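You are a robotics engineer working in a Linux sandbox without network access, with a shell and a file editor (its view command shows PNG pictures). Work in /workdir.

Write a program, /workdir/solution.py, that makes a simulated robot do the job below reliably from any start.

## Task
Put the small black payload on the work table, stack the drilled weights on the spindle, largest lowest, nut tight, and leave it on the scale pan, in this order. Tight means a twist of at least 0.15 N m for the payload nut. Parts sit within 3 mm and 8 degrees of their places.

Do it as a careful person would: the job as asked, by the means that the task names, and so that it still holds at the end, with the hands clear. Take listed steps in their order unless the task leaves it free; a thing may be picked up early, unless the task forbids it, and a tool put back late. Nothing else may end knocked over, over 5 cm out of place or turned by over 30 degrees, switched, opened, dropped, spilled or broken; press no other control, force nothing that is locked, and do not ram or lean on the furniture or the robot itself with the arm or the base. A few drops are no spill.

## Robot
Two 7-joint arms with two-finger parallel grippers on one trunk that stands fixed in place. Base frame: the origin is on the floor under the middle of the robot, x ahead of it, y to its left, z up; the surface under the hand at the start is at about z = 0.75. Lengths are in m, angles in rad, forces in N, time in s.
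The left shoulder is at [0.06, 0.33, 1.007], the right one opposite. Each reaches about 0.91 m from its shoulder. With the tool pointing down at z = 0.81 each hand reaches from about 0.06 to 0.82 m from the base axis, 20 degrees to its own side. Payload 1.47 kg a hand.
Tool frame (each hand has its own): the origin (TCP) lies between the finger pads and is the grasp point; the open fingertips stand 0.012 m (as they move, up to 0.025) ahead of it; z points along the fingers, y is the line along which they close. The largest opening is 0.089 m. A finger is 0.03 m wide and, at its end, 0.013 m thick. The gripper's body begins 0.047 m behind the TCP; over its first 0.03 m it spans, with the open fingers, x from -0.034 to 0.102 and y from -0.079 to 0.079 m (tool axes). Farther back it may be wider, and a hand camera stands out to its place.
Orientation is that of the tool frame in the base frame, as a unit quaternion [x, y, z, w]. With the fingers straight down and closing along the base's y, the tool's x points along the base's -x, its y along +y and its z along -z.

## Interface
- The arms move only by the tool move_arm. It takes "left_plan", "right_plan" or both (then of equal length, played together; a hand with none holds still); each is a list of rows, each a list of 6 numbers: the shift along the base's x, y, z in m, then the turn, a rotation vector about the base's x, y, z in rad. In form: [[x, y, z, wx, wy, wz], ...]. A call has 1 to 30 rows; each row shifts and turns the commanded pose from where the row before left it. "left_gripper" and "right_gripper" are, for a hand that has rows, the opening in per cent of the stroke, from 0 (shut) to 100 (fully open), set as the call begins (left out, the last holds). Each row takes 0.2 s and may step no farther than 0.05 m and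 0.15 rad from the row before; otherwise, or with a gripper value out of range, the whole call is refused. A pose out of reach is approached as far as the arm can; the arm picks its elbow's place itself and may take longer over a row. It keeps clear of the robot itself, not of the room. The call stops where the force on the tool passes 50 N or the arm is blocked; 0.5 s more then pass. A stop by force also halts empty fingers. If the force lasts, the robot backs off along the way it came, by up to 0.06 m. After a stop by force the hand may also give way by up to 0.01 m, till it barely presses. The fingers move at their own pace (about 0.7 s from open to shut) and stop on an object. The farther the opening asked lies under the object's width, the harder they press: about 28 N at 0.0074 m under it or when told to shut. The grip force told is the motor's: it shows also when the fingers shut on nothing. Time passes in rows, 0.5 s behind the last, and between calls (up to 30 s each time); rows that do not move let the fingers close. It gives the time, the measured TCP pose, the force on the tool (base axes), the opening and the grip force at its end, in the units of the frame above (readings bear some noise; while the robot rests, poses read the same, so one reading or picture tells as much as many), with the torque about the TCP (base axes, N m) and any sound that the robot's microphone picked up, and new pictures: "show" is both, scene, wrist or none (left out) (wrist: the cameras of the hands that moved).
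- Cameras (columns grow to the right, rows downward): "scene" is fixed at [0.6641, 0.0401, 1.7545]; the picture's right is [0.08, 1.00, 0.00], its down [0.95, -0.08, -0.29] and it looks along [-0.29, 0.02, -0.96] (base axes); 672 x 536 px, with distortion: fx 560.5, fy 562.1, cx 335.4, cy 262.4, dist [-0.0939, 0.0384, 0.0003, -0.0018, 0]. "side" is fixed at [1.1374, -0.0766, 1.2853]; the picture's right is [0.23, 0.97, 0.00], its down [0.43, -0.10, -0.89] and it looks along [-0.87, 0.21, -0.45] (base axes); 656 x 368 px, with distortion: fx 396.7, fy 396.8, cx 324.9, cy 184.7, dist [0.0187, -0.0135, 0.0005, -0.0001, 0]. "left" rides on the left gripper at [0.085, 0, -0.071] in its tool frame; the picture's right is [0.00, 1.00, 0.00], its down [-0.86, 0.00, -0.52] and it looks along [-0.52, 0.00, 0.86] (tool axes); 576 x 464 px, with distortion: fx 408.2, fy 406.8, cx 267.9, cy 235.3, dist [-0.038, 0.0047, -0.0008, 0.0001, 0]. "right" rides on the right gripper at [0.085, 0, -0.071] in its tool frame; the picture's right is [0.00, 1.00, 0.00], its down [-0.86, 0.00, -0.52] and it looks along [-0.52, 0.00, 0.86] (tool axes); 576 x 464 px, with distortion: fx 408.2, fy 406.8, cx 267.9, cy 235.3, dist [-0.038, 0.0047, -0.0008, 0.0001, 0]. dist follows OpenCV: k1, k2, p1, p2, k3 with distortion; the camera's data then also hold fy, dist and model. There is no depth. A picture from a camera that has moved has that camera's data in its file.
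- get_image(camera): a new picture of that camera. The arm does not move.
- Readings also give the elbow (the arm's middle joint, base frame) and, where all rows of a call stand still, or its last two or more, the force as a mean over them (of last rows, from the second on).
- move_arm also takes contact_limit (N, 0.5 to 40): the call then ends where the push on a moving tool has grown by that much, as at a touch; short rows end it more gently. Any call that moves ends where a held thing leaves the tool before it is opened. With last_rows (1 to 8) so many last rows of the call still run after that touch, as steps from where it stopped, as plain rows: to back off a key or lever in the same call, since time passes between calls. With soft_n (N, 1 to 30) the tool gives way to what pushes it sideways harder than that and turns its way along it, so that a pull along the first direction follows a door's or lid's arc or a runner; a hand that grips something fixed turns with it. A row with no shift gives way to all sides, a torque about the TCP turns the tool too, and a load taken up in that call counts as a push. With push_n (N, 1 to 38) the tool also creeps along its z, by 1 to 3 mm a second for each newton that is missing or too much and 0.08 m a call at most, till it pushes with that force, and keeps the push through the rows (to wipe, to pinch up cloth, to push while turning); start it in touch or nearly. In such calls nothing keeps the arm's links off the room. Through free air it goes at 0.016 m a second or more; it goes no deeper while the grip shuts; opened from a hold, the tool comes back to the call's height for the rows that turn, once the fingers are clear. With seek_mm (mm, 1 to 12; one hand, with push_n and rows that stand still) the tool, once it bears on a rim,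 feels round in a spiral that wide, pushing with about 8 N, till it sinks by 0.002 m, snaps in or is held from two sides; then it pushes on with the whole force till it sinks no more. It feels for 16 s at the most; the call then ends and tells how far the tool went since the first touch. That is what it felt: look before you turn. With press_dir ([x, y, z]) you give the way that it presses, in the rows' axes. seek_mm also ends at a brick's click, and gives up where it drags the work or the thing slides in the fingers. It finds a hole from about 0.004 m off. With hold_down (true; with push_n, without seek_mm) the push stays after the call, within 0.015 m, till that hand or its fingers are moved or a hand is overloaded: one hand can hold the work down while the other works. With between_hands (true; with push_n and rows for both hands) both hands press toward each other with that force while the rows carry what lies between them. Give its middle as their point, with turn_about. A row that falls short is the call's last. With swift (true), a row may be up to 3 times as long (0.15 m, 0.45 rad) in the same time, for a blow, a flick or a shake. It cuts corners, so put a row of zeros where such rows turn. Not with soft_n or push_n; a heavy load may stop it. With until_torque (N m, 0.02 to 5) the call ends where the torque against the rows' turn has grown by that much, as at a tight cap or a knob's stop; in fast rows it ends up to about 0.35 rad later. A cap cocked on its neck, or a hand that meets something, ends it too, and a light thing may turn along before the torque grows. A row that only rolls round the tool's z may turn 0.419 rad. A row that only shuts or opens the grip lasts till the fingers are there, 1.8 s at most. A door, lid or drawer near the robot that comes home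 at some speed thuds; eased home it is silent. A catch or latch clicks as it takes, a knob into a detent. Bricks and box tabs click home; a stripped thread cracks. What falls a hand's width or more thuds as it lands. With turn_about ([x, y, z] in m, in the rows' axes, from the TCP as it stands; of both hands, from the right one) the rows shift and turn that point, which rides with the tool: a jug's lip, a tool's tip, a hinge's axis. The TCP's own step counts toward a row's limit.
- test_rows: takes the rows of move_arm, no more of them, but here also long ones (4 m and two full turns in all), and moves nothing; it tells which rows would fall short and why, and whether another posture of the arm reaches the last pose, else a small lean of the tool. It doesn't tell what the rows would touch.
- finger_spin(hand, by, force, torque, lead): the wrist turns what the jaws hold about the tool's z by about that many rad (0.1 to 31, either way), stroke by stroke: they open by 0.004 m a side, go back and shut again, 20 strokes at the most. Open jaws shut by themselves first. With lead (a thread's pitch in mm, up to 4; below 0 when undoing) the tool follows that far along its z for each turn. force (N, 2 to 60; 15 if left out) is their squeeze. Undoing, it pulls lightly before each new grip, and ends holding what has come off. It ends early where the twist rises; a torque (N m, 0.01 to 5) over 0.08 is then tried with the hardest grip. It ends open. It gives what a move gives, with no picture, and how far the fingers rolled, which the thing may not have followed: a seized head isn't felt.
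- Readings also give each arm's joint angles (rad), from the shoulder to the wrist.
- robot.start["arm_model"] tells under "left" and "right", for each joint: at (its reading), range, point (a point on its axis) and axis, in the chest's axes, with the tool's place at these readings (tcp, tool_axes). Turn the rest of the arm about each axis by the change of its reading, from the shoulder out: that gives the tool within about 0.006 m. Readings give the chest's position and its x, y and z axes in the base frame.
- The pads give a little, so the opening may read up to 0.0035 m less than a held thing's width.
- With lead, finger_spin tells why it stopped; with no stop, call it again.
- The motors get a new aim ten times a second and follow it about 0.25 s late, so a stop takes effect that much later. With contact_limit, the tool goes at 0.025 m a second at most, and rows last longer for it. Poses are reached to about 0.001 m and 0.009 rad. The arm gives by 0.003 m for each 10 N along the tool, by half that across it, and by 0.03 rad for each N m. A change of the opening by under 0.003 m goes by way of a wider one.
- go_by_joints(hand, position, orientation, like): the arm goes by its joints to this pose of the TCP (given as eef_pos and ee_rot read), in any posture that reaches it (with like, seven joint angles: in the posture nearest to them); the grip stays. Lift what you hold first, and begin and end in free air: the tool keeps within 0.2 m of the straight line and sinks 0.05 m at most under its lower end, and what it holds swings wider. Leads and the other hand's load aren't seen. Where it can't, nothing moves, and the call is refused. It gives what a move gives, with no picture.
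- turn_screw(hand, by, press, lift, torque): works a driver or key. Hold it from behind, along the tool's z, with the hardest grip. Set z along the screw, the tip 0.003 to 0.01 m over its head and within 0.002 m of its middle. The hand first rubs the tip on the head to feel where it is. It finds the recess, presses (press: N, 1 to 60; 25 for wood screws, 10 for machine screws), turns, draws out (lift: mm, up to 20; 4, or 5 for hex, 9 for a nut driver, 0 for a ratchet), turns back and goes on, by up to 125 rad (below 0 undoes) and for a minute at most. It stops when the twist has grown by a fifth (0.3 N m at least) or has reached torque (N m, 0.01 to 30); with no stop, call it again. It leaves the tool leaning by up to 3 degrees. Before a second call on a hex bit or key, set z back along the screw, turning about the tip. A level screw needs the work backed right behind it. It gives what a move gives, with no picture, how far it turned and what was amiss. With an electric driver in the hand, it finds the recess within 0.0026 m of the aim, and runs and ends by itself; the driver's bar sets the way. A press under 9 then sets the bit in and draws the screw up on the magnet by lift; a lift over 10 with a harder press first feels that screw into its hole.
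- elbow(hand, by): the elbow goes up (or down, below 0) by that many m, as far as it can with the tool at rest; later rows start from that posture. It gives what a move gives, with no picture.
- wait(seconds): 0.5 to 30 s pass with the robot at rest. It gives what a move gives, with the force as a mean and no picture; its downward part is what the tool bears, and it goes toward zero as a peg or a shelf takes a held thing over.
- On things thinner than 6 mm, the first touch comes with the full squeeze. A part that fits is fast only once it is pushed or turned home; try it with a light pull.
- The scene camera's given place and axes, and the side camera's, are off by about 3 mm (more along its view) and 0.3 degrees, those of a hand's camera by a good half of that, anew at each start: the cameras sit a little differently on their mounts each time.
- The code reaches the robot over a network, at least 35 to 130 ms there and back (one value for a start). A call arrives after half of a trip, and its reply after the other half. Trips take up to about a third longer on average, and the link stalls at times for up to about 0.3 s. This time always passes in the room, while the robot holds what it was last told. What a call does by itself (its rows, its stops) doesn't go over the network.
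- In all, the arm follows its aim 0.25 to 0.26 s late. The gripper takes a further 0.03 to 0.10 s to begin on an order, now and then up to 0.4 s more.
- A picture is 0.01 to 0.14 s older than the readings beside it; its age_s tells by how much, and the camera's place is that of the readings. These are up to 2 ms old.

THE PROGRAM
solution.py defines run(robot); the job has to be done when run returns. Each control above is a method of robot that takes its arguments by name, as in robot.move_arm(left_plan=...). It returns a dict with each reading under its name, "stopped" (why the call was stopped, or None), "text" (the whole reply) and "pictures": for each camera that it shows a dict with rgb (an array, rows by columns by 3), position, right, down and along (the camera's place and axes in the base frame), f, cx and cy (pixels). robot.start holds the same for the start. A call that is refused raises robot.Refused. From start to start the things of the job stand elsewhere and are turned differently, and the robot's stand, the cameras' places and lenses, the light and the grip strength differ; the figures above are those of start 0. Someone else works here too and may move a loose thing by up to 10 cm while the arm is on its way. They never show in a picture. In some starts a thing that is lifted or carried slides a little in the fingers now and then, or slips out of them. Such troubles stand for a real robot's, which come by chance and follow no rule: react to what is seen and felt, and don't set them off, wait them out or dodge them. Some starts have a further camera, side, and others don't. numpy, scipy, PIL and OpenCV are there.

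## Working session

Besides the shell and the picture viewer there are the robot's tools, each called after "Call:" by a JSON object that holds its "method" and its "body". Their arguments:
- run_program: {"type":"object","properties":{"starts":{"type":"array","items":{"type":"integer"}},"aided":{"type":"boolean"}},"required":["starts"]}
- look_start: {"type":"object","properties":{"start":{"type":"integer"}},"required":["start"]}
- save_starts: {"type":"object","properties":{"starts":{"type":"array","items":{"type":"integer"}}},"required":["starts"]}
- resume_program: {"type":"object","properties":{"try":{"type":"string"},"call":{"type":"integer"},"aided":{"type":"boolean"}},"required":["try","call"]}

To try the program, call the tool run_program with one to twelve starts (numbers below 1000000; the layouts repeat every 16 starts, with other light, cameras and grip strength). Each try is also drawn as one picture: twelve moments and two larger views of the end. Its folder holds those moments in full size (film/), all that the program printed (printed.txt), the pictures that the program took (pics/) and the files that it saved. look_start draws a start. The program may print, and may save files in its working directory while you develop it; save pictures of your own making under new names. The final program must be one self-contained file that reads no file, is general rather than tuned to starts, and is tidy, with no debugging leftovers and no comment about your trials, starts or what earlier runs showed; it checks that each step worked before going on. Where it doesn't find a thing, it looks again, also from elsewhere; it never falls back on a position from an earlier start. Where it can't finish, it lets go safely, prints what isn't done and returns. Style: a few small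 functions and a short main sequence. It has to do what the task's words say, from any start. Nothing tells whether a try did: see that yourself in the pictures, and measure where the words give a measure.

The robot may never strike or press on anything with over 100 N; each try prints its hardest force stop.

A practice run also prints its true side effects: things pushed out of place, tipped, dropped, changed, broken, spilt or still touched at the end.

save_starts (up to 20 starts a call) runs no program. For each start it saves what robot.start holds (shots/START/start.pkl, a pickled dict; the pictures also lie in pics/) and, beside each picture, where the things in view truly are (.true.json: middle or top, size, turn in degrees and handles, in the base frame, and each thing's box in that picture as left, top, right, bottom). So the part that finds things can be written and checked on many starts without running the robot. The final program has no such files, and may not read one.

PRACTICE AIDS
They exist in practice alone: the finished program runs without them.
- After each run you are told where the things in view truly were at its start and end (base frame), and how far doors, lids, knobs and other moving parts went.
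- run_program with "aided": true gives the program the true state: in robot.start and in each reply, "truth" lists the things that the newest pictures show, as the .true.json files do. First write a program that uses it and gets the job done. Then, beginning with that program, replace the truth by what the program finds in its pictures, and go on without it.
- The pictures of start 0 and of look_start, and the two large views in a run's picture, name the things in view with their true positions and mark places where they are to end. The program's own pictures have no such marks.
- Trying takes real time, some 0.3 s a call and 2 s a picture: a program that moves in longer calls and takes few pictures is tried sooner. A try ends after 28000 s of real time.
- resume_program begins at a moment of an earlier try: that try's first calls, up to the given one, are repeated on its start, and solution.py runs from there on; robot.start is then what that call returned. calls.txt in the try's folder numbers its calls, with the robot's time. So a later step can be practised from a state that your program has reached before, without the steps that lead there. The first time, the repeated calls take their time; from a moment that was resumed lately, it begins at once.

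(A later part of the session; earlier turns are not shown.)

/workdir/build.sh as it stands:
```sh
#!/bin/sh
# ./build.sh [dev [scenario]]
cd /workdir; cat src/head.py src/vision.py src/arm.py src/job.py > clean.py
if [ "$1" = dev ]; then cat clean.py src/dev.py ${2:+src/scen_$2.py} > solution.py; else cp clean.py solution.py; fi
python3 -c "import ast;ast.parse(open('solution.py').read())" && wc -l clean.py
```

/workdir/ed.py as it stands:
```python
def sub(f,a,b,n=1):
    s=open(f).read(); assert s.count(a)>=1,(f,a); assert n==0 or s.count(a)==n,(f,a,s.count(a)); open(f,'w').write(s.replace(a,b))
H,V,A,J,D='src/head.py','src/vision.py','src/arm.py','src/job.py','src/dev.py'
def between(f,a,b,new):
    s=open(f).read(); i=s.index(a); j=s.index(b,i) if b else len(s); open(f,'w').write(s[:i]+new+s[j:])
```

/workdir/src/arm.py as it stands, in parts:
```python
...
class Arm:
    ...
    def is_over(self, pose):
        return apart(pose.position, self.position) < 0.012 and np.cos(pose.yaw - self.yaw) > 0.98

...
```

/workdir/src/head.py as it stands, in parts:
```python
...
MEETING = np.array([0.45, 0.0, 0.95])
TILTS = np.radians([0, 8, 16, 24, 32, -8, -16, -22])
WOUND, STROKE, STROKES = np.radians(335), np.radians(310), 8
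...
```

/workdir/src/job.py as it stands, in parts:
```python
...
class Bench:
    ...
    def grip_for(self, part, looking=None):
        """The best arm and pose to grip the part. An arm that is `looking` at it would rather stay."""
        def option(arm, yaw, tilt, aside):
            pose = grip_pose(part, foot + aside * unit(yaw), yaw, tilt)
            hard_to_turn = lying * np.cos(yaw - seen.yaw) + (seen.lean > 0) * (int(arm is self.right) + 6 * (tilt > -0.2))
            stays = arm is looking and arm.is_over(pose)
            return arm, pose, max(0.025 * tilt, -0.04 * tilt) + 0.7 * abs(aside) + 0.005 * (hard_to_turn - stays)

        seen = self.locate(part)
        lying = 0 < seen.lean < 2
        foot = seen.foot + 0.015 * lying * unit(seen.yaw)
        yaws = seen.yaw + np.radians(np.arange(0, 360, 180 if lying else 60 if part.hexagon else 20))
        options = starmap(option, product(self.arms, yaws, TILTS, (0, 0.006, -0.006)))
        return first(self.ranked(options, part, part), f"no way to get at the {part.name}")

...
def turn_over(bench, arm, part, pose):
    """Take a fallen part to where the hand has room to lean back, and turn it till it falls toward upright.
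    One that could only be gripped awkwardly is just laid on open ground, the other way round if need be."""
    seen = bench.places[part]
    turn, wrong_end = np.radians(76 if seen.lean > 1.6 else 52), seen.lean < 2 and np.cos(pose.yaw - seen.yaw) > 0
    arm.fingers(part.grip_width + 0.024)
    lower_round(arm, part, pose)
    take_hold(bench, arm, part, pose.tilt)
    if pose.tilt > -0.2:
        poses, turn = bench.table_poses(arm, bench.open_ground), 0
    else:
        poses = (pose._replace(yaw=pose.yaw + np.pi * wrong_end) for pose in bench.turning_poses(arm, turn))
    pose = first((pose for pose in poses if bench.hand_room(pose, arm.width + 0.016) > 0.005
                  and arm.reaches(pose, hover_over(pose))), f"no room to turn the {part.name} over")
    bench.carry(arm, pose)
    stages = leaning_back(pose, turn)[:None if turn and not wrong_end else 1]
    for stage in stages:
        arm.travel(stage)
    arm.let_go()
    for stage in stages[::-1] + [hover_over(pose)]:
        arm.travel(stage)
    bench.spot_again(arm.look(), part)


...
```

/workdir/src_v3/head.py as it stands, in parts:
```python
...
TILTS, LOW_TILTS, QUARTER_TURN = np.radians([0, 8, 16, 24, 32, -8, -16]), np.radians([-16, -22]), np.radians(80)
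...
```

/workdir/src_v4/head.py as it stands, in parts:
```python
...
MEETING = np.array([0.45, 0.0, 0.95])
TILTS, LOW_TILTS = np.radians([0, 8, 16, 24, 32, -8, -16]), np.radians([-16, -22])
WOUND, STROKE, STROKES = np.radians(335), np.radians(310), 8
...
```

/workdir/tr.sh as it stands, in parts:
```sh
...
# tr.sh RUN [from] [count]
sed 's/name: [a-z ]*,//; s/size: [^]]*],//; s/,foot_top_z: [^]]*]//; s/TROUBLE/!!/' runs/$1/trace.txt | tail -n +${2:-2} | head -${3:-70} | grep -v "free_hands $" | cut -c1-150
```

```bash
cd /workdir; cat > /tmp/e6.py <<'EOF'
from ed import *
sub(H, "TILTS = np.radians([0, 8, 16, 24, 32, -8, -16, -22])", "TILTS, LOW_TILTS = np.radians([0, 8, 16, 24, 32, -8, -16]), np.radians([-16, -22])")
sub(J, '''            hard_to_turn = lying * np.cos(yaw - seen.yaw) + (seen.lean > 0) * (int(arm is self.right) + 6 * (tilt > -0.2))
            stays = arm is looking and arm.is_over(pose)
            return arm, pose, max(0.025 * tilt, -0.04 * tilt) + 0.7 * abs(aside) + 0.005 * (hard_to_turn - stays)
''', '''            hard_to_turn = lying * np.cos(yaw - seen.yaw) + (arm is self.right) + 4 * (tilt not in LOW_TILTS)
            bother = (hard_to_turn if seen.lean else 0) - int(arm is looking and arm.is_over(pose))
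            return arm, pose, max(0.025 * tilt, -0.04 * tilt) + 0.7 * abs(aside) + 0.005 * bother
''')
sub(J, "        options = starmap(option, product(self.arms, yaws, TILTS, (0, 0.006, -0.006)))\n",
 "        tilts = np.union1d(TILTS, LOW_TILTS) if seen.lean else TILTS\n        options = starmap(option, product(self.arms, yaws, tilts, (0, 0.006, -0.006)))\n")
sub(J, "    if pose.tilt > -0.2:\n", "    if pose.tilt not in LOW_TILTS:\n")
EOF
PYTHONPATH=. python3 /tmp/e6.py; ./build.sh dev drop
```

```text
1141 clean.py
```

Call:
{"method": "run_program", "body": {"starts": [25,28,19,22], "aided": true}}

```text
start 25: the program ran to its end; ended at 1116 s after 564 calls; force stops 0; side effects: none; picture: runs/031_start25/film.png
truly, at the start (base frame, m): small black payload middle [0.625, 0.194, 0.875], turned -9.0 degrees; work table top [0.707, -0.2, 0.75], turned 0.0 degrees; scale pan top [0.63, 0.197, 0.857], turned -17.0 degrees; payload spindle middle [0.332, 0.033, 0.785], turned -41.0 degrees; large drilled weight middle [0.384, -0.064, 0.76], turned 60.0 degrees; medium drilled weight middle [0.49, -0.039, 0.758], turned -80.0 degrees; small drilled weight middle [0.565, -0.042, 0.756], turned -20.0 degrees; payload nut middle [0.663, -0.09, 0.757], turned 139.0 degrees; two kilo iron weight middle [0.518, 0.225, 0.879], turned 19.0 degrees; scale power switch middle [0.453, 0.214, 0.805], turned to 12.0 degrees (shut -12.0, open 12.0); steel scale pan middle [0.576, 0.213, 0.851], turned -17.0 degrees; zero key middle [0.58, 0.076, 0.821], slid to -0.0 (shut 0.0, open 0.001); pieces key middle [0.571, 0.063, 0.809], slid to -0.0 (shut 0.0, open 0.001); tare key middle [0.597, 0.07, 0.821], slid to -0.0 (shut 0.0, open 0.001);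 one kilo iron weight middle [0.35, -0.186, 0.773], turned 4.0 degrees; bench scale middle [0.568, 0.188, 0.802], turned -17.0 degrees
truly, at the end (base frame, m): small black payload middle [0.384, 0.277, 0.768], turned 132.0 degrees; work table top [0.707, -0.2, 0.75], turned 0.0 degrees; scale pan top [0.63, 0.197, 0.857], turned -17.0 degrees; payload spindle middle [0.622, 0.194, 0.892], turned -70.0 degrees; large drilled weight middle [0.622, 0.195, 0.877], turned 51.0 degrees; medium drilled weight middle [0.621, 0.194, 0.896], turned -109.0 degrees; small drilled weight middle [0.622, 0.195, 0.911], turned 171.0 degrees; payload nut middle [0.622, 0.194, 0.924], turned 71.0 degrees; lid middle [0.32, -0.535, 0.96], turned -55.0 degrees; water bottle middle [0.32, -0.535, 0.856], turned -55.0 degrees; two kilo iron weight middle [0.518, 0.225, 0.879], turned 19.0 degrees; steel scale pan middle [0.576, 0.213, 0.851], turned -17.0 degrees; ballast tub middle [0.428, -0.512, 0.793], turned 28.0 degrees; unit key middle [0.614, 0.065, 0.821], slid to -0.0 (shut 0.0, open 0.001); tare key middle [0.597, 0.07, 0.821], slid to -0.0 (shut 0.0, open 0.001); lab beaker middle [0.468, -0.362, 0.797], turned 65.0 degrees
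truly, parts that move: scale power switch turns from -12 (shut) to 12 (open) degrees: 12 at the start, 12 to 12 on the way, 12 at the end; zero key slides from 0 (shut) to 1 (open) mm: -0 at the start, -0 to -0 on the way, -0 at the end; pieces key slides from 0 (shut) to 1 (open) mm: -0 at the start, -0 to -0 on the way, -0 at the end; tare key slides from 0 (shut) to 1 (open) mm: -0 at the start, -0 to -0 on the way, -0 at the end; unit key slides from 0 (shut) to 1 (open) mm: -0 at the start, -0 to -0 on the way, -0 at the end; memory plus key slides from 0 (shut) to 1 (open) mm: -0 at the start, -0 to -0 on the way, -0 at the end; cal key slides from 0 (shut) to 1 (open) mm: -0 at the start, -0 to -0 on the way, -0 at the end; weight case lid turns from 0 (shut) to 105 (open) degrees: -0 at the start, -0 to -0 on the way, -0 at the end
Could not put the small weight on the spindle: the small weight has shifted in the fingers.
Could not tighten the nut: the dropped stack will not stand upright.
Could not tighten the nut: the dropped stack will not stand upright.
The nut is tight: 0.28 N m.
Done.

start 28: the program ran to its end; ended at 902 s after 432 calls; force stops 0; side effects: none; picture: runs/031_start28/film.png
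truly, at the start (base frame, m): small black payload middle [0.508, 0.263, 0.875], turned 7.0 degrees; work table top [0.657, -0.15, 0.75], turned 0.0 degrees; scale pan top [0.511, 0.267, 0.857], turned -1.0 degrees; payload spindle middle [0.27, 0.14, 0.785], turned -157.0 degrees; large drilled weight middle [0.463, 0.019, 0.76], turned 59.0 degrees; medium drilled weight middle [0.681, 0.003, 0.758], turned -166.0 degrees; small drilled weight middle [0.281, -0.03, 0.756], turned -173.0 degrees; payload nut middle [0.592, 0.011, 0.757], turned 19.0 degrees; two kilo iron weight middle [0.396, 0.263, 0.879], turned 35.0 degrees; steel scale pan middle [0.455, 0.268, 0.851], turned -1.0 degrees; five hundred gram iron weight middle [0.396, -0.128, 0.769], turned -6.0 degrees; one kilo iron weight middle [0.3, -0.136, 0.773], turned 4.0 degrees; scale power switch middle [0.337, 0.234, 0.805], turned to 12.0 degrees (shut -12.0, open 12.0); wooden weight tray middle [0.39, -0.135, 0.758], turned 0.0 degrees; hundred gram iron weight middle [0.468, -0.106, 0.764], turned -12.0 degrees; two hundred gram iron weight middle [0.468, -0.16, 0.766], turned 10.0 degrees
truly, at the end (base frame, m): small black payload middle [0.634, 0.268, 0.768], turned 7.0 degrees; scale pan top [0.511, 0.267, 0.857], turned -1.0 degrees; payload spindle middle [0.511, 0.263, 0.892], turned 72.0 degrees; large drilled weight middle [0.511, 0.264, 0.877], turned -133.0 degrees; medium drilled weight middle [0.512, 0.263, 0.896], turned 103.0 degrees; small drilled weight middle [0.512, 0.264, 0.911], turned 116.0 degrees; payload nut middle [0.511, 0.263, 0.924], turned -118.0 degrees; lid middle [0.27, -0.485, 0.96], turned -55.0 degrees; water bottle middle [0.27, -0.485, 0.856], turned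 -55.0 degrees; ballast tub middle [0.378, -0.462, 0.793], turned 28.0 degrees; jar lid middle [0.585, -0.415, 0.834], turned -35.0 degrees; lab beaker middle [0.418, -0.312, 0.797], turned 65.0 degrees; unit key middle [0.533, 0.136, 0.821], slid to -0.0 (shut 0.0, open 0.001); tare key middle [0.515, 0.136, 0.821], slid to -0.0 (shut 0.0, open 0.001)
truly, parts that move: scale power switch turns from -12 (shut) to 12 (open) degrees: 12 at the start, 12 to 12 on the way, 12 at the end; zero key slides from 0 (shut) to 1 (open) mm: -0 at the start, -0 to -0 on the way, -0 at the end; unit key slides from 0 (shut) to 1 (open) mm: -0 at the start, -0 to -0 on the way, -0 at the end; tare key slides from 0 (shut) to 1 (open) mm: -0 at the start, -0 to -0 on the way, -0 at the end; pieces key slides from 0 (shut) to 1 (open) mm: -0 at the start, -0 to -0 on the way, -0 at the end; memory plus key slides from 0 (shut) to 1 (open) mm: -0 at the start, -0 to -0 on the way, -0 at the end; cal key slides from 0 (shut) to 1 (open) mm: -0 at the start, -0 to -0 on the way, -0 at the end; weight case lid turns from 0 (shut) to 105 (open) degrees: -0 at the start, -0 to -0 on the way, -0 at the end
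Could not tighten the nut: the dropped stack is not where it was seen.
The nut is tight: 0.26 N m.
Done.

start 19: the program ran to its end; ended at 733 s after 358 calls; force stops 0; side effects: none; picture: runs/031_start19/film.png
truly, at the start (base frame, m): small black payload middle [0.512, 0.266, 0.875], turned 9.0 degrees; work table top [0.707, -0.15, 0.75], turned 0.0 degrees; scale pan top [0.516, 0.271, 0.857], turned 1.0 degrees; payload spindle middle [0.376, -0.003, 0.785], turned -121.0 degrees; large drilled weight middle [0.289, 0.192, 0.76], turned -21.0 degrees; medium drilled weight middle [0.538, 0.043, 0.758], turned -12.0 degrees; small drilled weight middle [0.684, 0.056, 0.756], turned 106.0 degrees; payload nut middle [0.672, -0.08, 0.757], turned 146.0 degrees; two kilo iron weight middle [0.401, 0.262, 0.879], turned 37.0 degrees; steel scale pan middle [0.46, 0.27, 0.851], turned 1.0 degrees; bench scale middle [0.46, 0.243, 0.802], turned 1.0 degrees; scale power switch middle [0.343, 0.231, 0.805], turned to 12.0 degrees (shut -12.0, open 12.0); zero key middle [0.507, 0.14, 0.821], slid to -0.0 (shut 0.0, open 0.001); tare key middle [0.524, 0.14, 0.821], slid to -0.0 (shut 0.0, open 0.001); one kilo iron weight middle [0.35, -0.136, 0.773], turned 4.0 degrees; unit key middle [0.542, 0.14, 0.821], slid to -0.0 (shut 0.0, open 0.001)
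truly, at the end (base frame, m): small black payload middle [0.661, 0.267, 0.768], turned 9.0 degrees; scale pan top [0.516, 0.271, 0.857], turned 1.0 degrees; payload spindle middle [0.366, -0.045, 0.771], turned 124.0 degrees; large drilled weight middle [0.38, -0.04, 0.775], turned 93.0 degrees; medium drilled weight middle [0.363, -0.046, 0.771], turned 84.0 degrees; small drilled weight middle [0.35, -0.053, 0.767], turned -51.0 degrees; payload nut middle [0.337, -0.058, 0.764], turned -77.0 degrees; lid middle [0.32, -0.485, 0.96], turned -55.0 degrees; water bottle middle [0.32, -0.485, 0.856], turned -55.0 degrees; ballast tub middle [0.428, -0.462, 0.793], turned 28.0 degrees; unit key middle [0.542, 0.14, 0.821], slid to -0.0 (shut 0.0, open 0.001); tare key middle [0.524, 0.14, 0.821], slid to -0.0 (shut 0.0, open 0.001); lab beaker middle [0.468, -0.312, 0.797], turned 65.0 degrees
truly, parts that move: scale power switch turns from -12 (shut) to 12 (open) degrees: 12 at the start, 12 to 12 on the way, 12 at the end; zero key slides from 0 (shut) to 1 (open) mm: -0 at the start, -0 to -0 on the way, -0 at the end; tare key slides from 0 (shut) to 1 (open) mm: -0 at the start, -0 to -0 on the way, -0 at the end; unit key slides from 0 (shut) to 1 (open) mm: -0 at the start, -0 to -0 on the way, -0 at the end; pieces key slides from 0 (shut) to 1 (open) mm: -0 at the start, -0 to -0 on the way, -0 at the end; memory plus key slides from 0 (shut) to 1 (open) mm: -0 at the start, -0 to -0 on the way, -0 at the end; cal key slides from 0 (shut) to 1 (open) mm: -0 at the start, -0 to -0 on the way, -0 at the end; weight case lid turns from 0 (shut) to 105 (open) degrees: -0 at the start, -0 to -0 on the way, -0 at the end
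Could not put the small weight on the spindle: the small weight slipped out of the fingers.
Could not tighten the nut: the bolted stack slipped out of the fingers.
Could not tighten the nut: the hand touched something on its way to the dropped stack.
Could not tighten the nut: the hand touched something on its way to the dropped stack.
Could not tighten the nut: the hand touched something on its way to the dropped stack.
Could not tighten the nut: the hand touched something on its way to the dropped stack.
Could not tighten the nut: the hand touched something on its way to the dropped stack.
Could not tighten the nut: the hand touched something on its way to the dropped stack.
Not done: tighten the nut; leave the stack on the pan.

start 22: the program ran to its end; ended at 835 s after 431 calls; force stops 0; side effects: none; picture: runs/031_start22/film.png
truly, at the start (base frame, m): small black payload middle [0.555, 0.187, 0.875], turned 14.0 degrees; work table top [0.707, -0.2, 0.75], turned 0.0 degrees; scale pan top [0.559, 0.191, 0.857], turned 6.0 degrees; payload spindle middle [0.486, -0.041, 0.785], turned -158.0 degrees; large drilled weight middle [0.383, -0.067, 0.76], turned 19.0 degrees; medium drilled weight middle [0.675, 0.019, 0.758], turned 76.0 degrees; small drilled weight middle [0.3, -0.064, 0.756], turned -168.0 degrees; payload nut middle [0.557, -0.056, 0.757], turned 70.0 degrees; two kilo iron weight middle [0.445, 0.174, 0.879], turned 42.0 degrees; steel scale pan middle [0.503, 0.186, 0.851], turned 6.0 degrees; scale power switch middle [0.389, 0.138, 0.805], turned to 12.0 degrees (shut -12.0, open 12.0); bench scale middle [0.506, 0.159, 0.802], turned 6.0 degrees; one kilo iron weight middle [0.35, -0.186, 0.773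], turned 4.0 degrees; five hundred gram iron weight middle [0.446, -0.178, 0.769], turned -6.0 degrees; zero key middle [0.56, 0.06, 0.821], slid to -0.0 (shut 0.0, open 0.001); tare key middle [0.578, 0.062, 0.821], slid to -0.0 (shut 0.0, open 0.001)
truly, at the end (base frame, m): small black payload middle [0.696, 0.163, 0.768], turned 14.0 degrees; scale pan top [0.559, 0.191, 0.857], turned 6.0 degrees; payload spindle middle [0.333, 0.015, 0.772], turned -143.0 degrees; large drilled weight middle [0.328, 0.001, 0.775], turned 140.0 degrees; medium drilled weight middle [0.334, 0.019, 0.771], turned 126.0 degrees; small drilled weight middle [0.339, 0.033, 0.767], turned -98.0 degrees; payload nut middle [0.343, 0.045, 0.764], turned 11.0 degrees; lid middle [0.32, -0.535, 0.96], turned -55.0 degrees; water bottle middle [0.32, -0.535, 0.856], turned -55.0 degrees; two kilo iron weight middle [0.445, 0.174, 0.879], turned 42.0 degrees; steel scale pan middle [0.503, 0.186, 0.851], turned 6.0 degrees; ballast tub middle [0.428, -0.512, 0.793], turned 28.0 degrees; lab beaker middle [0.468, -0.362, 0.797], turned 65.0 degrees; unit key middle [0.596, 0.064, 0.821], slid to -0.0 (shut 0.0, open 0.001); tare key middle [0.578, 0.062, 0.821], slid to -0.0 (shut 0.0, open 0.001); zero key middle [0.56, 0.06, 0.821], slid to -0.0 (shut 0.0, open 0.001)
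truly, parts that move: scale power switch turns from -12 (shut) to 12 (open) degrees: 12 at the start, 12 to 12 on the way, 12 at the end; zero key slides from 0 (shut) to 1 (open) mm: -0 at the start, -0 to -0 on the way, -0 at the end; tare key slides from 0 (shut) to 1 (open) mm: -0 at the start, -0 to -0 on the way, -0 at the end; unit key slides from 0 (shut) to 1 (open) mm: -0 at the start, -0 to -0 on the way, -0 at the end; pieces key slides from 0 (shut) to 1 (open) mm: -0 at the start, -0 to -0 on the way, -0 at the end; memory plus key slides from 0 (shut) to 1 (open) mm: -0 at the start, -0 to -0 on the way, -0 at the end; cal key slides from 0 (shut) to 1 (open) mm: -0 at the start, -0 to -0 on the way, -0 at the end; weight case lid turns from 0 (shut) to 105 (open) degrees: -0 at the start, -0 to -0 on the way, -0 at the end
Could not put the large weight on the spindle: the large weight slipped out of the fingers.
Could not tighten the nut: the nut has not caught the thread.
Could not free the hands: the nut slipped out of the fingers.
Could not tighten the nut: the nut is not where it was seen.
Could not tighten the nut: a place is out of the left arm's reach.
Could not tighten the nut: a place is out of the left arm's reach.
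Could not tighten the nut: a place is out of the left arm's reach.
Could not tighten the nut: a place is out of the left arm's reach.
Could not tighten the nut: a place is out of the left arm's reach.
Not done: tighten the nut; leave the stack on the pan.
```

```bash
cd /workdir; show(){ sed 's/name: [a-z ]*,//; s/size: [^]]*],//; s/,foot_top_z: [^]]*]//; s/TROUBLE/!!/; s/the dropped stack//' runs/$1/trace.txt | sed -n '/turn_nut/,$p' | grep -v "free_hands $\|skim\|route\|tighten !!" | cut -c1-${3:-135} | head -$2; }; show 031_start25 34; echo; show 031_start28 22; echo; show 031_start19 10; echo; show 031_start22 22
```

```text
214 t441 turn_nut 
221 t452 reach_nut ([0.2,0.2],0.0,0)
222 t453 take_hold (bol,[-0.3,0.0,87.2],([0.2,0.2],0.0,0))
  ! 227 move_arm None [(heard,thud)]
DROP {centre: [0.314,0.024,0.771],yaw: 120.0,tilt: 99}
258 t523 approach (dro,l,([0.301,0.022,0.779]),yaw,10,tilt,-16,room,76.0,([-21.7,-3.1],14.0,99),lean,104,np.float32(0.27))
262 t535 take_hold (dro,[16.0,0.0,24.4],([-21.7,-3.1],14.0,99))
271 t550 turn_over ((1.8),{centre: [0.304,0.02,0.771],yaw: 119.0,tilt: 99})
274 t553 approach (dro,l,([0.291,0.02 ,0.779]),yaw,10,tilt,-16,room,73.0,([-21.7,-1.1],14.0,99),lean,104,np.float32(0.28))
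278 t564 take_hold (dro,[16.2,0.6,24.8],([-21.7,-1.1],14.0,99))
287 t582 turn_over ((1.8),{centre: [0.303,0.022,0.771],yaw: 117.0,tilt: 99})
290 t585 approach (dro,l,([0.291,0.023,0.779]),yaw,5,tilt,-16,room,77.7,([-20.9,0.4],14.0,99),lean,104,np.float32(0.28))
294 t597 take_hold (dro,[15.2,0.0,24.9],([-20.9,0.4],14.0,99))
303 t616 turn_over ((1.8),{centre: [0.305,0.022,0.771],yaw: 121.0,tilt: 99})
306 t620 approach (dro,l,([0.291,0.02 ,0.779]),yaw,15,tilt,-16,room,72.1,([-22.4,-4.7],14.0,99),lean,104,np.float32(0.34))
310 t631 take_hold (dro,[16.2,0.9,24.5],([-22.4,-4.7],14.0,99))
319 t648 turn_over ((1.8),{centre: [0.307,0.02,0.771],yaw: 115.0,tilt: 99})
322 t651 approach (dro,l,([0.293,0.016,0.779]),yaw,10,tilt,-16,room,68.5,([-22.7,-5.1],14.0,99),lean,104,np.float32(0.28))
326 t662 take_hold (dro,[16.0,0.6,24.5],([-22.7,-5.1],14.0,99))
335 t679 turn_over ((1.8),{centre: [0.306,0.02,0.771],yaw: 112.0,tilt: 99})
338 t682 approach (dro,l,([0.293,0.016,0.779]),yaw,10,tilt,-16,room,68.5,([-21.7,-5.1],14.0,99),lean,104,np.float32(0.27))
342 t693 take_hold (dro,[15.6,-0.3,25.1],([-21.7,-5.1],14.0,99))
351 t714 turn_over ((1.8),{centre: [0.307,0.018,0.771],yaw: 109.0,tilt: 99})
355 t722 approach (dro,l,([0.303,0.02 ,0.779]),yaw,180,tilt,-16,room,23.3,([-25.0,2.0],14.0,99),lean,104,np.float32(0.38))
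359 t734 take_hold (dro,[-13.0,0.9,33.3],([-25.0,2.0],14.0,99))
379 t759 turn_over (False,{centre: [0.395,-0.01,0.771],yaw: -149.0,tilt: 101})
407 t831 approach (dro,l,([ 0.39 ,-0.006, 0.776]),yaw,135,tilt,0,room,24.3,([-15.7,14.7],15.0,101),lean,104,np.float32(0.45))
411 t843 take_hold (dro,[-15.1,0.1,26.0],([-15.7,14.7],15.0,101))
421 t857 turn_over ((1.8),{centre: [0.408,-0.019,0.771],yaw: -150.0,tilt: 101})
424 t861 approach (dro,l,([ 0.402,-0.014, 0.776]),yaw,140,tilt,0,room,29.1,([-17.8,14.6],15.0,101),lean,104,np.float32(0.45))
428 t873 take_hold (dro,[-15.6,0.4,24.8],([-17.8,14.6],15.0,101))
437 t885 turn_over ((1.8),{centre: [0.417,-0.028,0.771],yaw: -150.0,tilt: 101})
440 t890 approach (dro,l,([ 0.412,-0.022, 0.776]),yaw,140,tilt,0,room,34.2,([-16.8,15.6],15.0,101),lean,104,np.float32(0.45))
444 t902 take_hold (dro,[-14.9,0.2,25.1],([-16.8,15.6],15.0,101))

191 t381 turn_nut 
198 t392 reach_nut ([0.2,0.5],0.0,0)
199 t393 take_hold (bol,[0.2,0.0,86.7],([0.2,0.5],0.0,0))
  ! 204 move_arm None [(heard,thud)]
DROP {centre: [0.345,0.028,0.785],yaw: -104.0,tilt: 0}
232 t466 approach (dro,l,([0.345,0.028,0.776]),yaw,120,tilt,0,room,20.0,([-0.1,-0.1],0.0,0),lean,0,(0.7))
238 t480 reach_nut ([-0.6,-0.1],0.0,0)
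239 t481 take_hold (bol,[-0.4,0.1,87.0],([-0.6,-0.1],0.0,0))
  ! 244 move_arm None [(heard,thud)]
DROP {centre: [0.366,0.032,0.771],yaw: -60.0,tilt: 102}
356 t725 approach !!  is not where it was seen
360 t742 approach (dro,l,([0.361,0.031,0.78 ]),yaw,25,tilt,-22,room,4.0,([22.3,11.6],16.0,102),lean,104,np.float32(0.36))
364 t754 take_hold (dro,[-16.6,1.2,39.5],([22.3,11.6],16.0,102))
384 t794 turn_over (False,{centre: [0.552,0.01,0.785],yaw: 78.0,tilt: 0})
398 t829 approach (dro,l,([0.552,0.011,0.776]),yaw,180,tilt,0,room,24.0,([-0.1,0.7],0.0,0),lean,0,(0.87))
404 t844 reach_nut ([-0.8,0.9],0.0,0)
405 t845 take_hold (bol,[0.2,-0.3,86.5],([-0.8,0.9],0.0,0))
420 t871 twist 0.26
424 t878 tighten 
431 t899 leave_on_pan 
cpu 167

199 t402 turn_nut 
206 t412 reach_nut ([-0.4,0.9],0.0,0)
207 t413 take_hold (bol,[0.1,0.2,87.6],([-0.4,0.9],0.0,0))
  ! 210 move_arm None [(heard,thud)]
225 t452 approach (dro,l,([ 0.418,-0.004, 0.776]),yaw,180,tilt,0,room,12.0,([0.9,0.3],0.0,0),lean,0,(0.92))
231 t467 reach_nut ([0.2,0.5],0.0,0)
232 t468 take_hold (bol,[-1.0,0.2,87.5],([0.2,0.5],0.0,0))
  ! 237 move_arm None [(heard,thud)]
DROP {centre: [0.418,-0.005,0.785],yaw: -19.0,tilt: 0}
254 t512 approach (dro,l,([ 0.418,-0.005, 0.776]),yaw,180,tilt,0,room,12.0,([0.1,-0.1],0.0,0),lean,0,(0.9))

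211 t430 turn_nut 
218 t440 reach_nut ([-0.6,0.7],0.0,0)
219 t441 take_hold (bol,[1.2,0.0,86.5],([-0.6,0.7],0.0,0))
  ! 221 move_arm stopped in row 1 (left hand): the held thing left the tool; the commanded pose is now the measured one []
221 t443 put_on_table !! the nut slipped out of the fingers
221 t443 free_hands !! the nut slipped out of the fingers
229 t455 reach_nut ([0.7,0.3],0.0,0)
277 t548 turn_nut 
284 t558 reach_nut ([-0.2,-0.1],0.0,0)
285 t559 take_hold (bol,[-1.5,0.3,87.1],([-0.2,-0.1],0.0,0))
  ! 290 move_arm None [(heard,thud)]
DROP {centre: [0.333,0.015,0.772],yaw: -143.0,tilt: 103}
424 t823 approach !! the nut is not where it was seen
424 t823 slip_on !! the nut is not where it was seen
425 t829 reach_nut !! a place is out of the left arms reach
425 t829 turn_nut !! a place is out of the left arms reach
426 t830 reach_nut !! a place is out of the left arms reach
426 t830 turn_nut !! a place is out of the left arms reach
427 t831 reach_nut !! a place is out of the left arms reach
427 t831 turn_nut !! a place is out of the left arms reach
428 t832 reach_nut !! a place is out of the left arms reach
428 t832 turn_nut !! a place is out of the left arms reach
```

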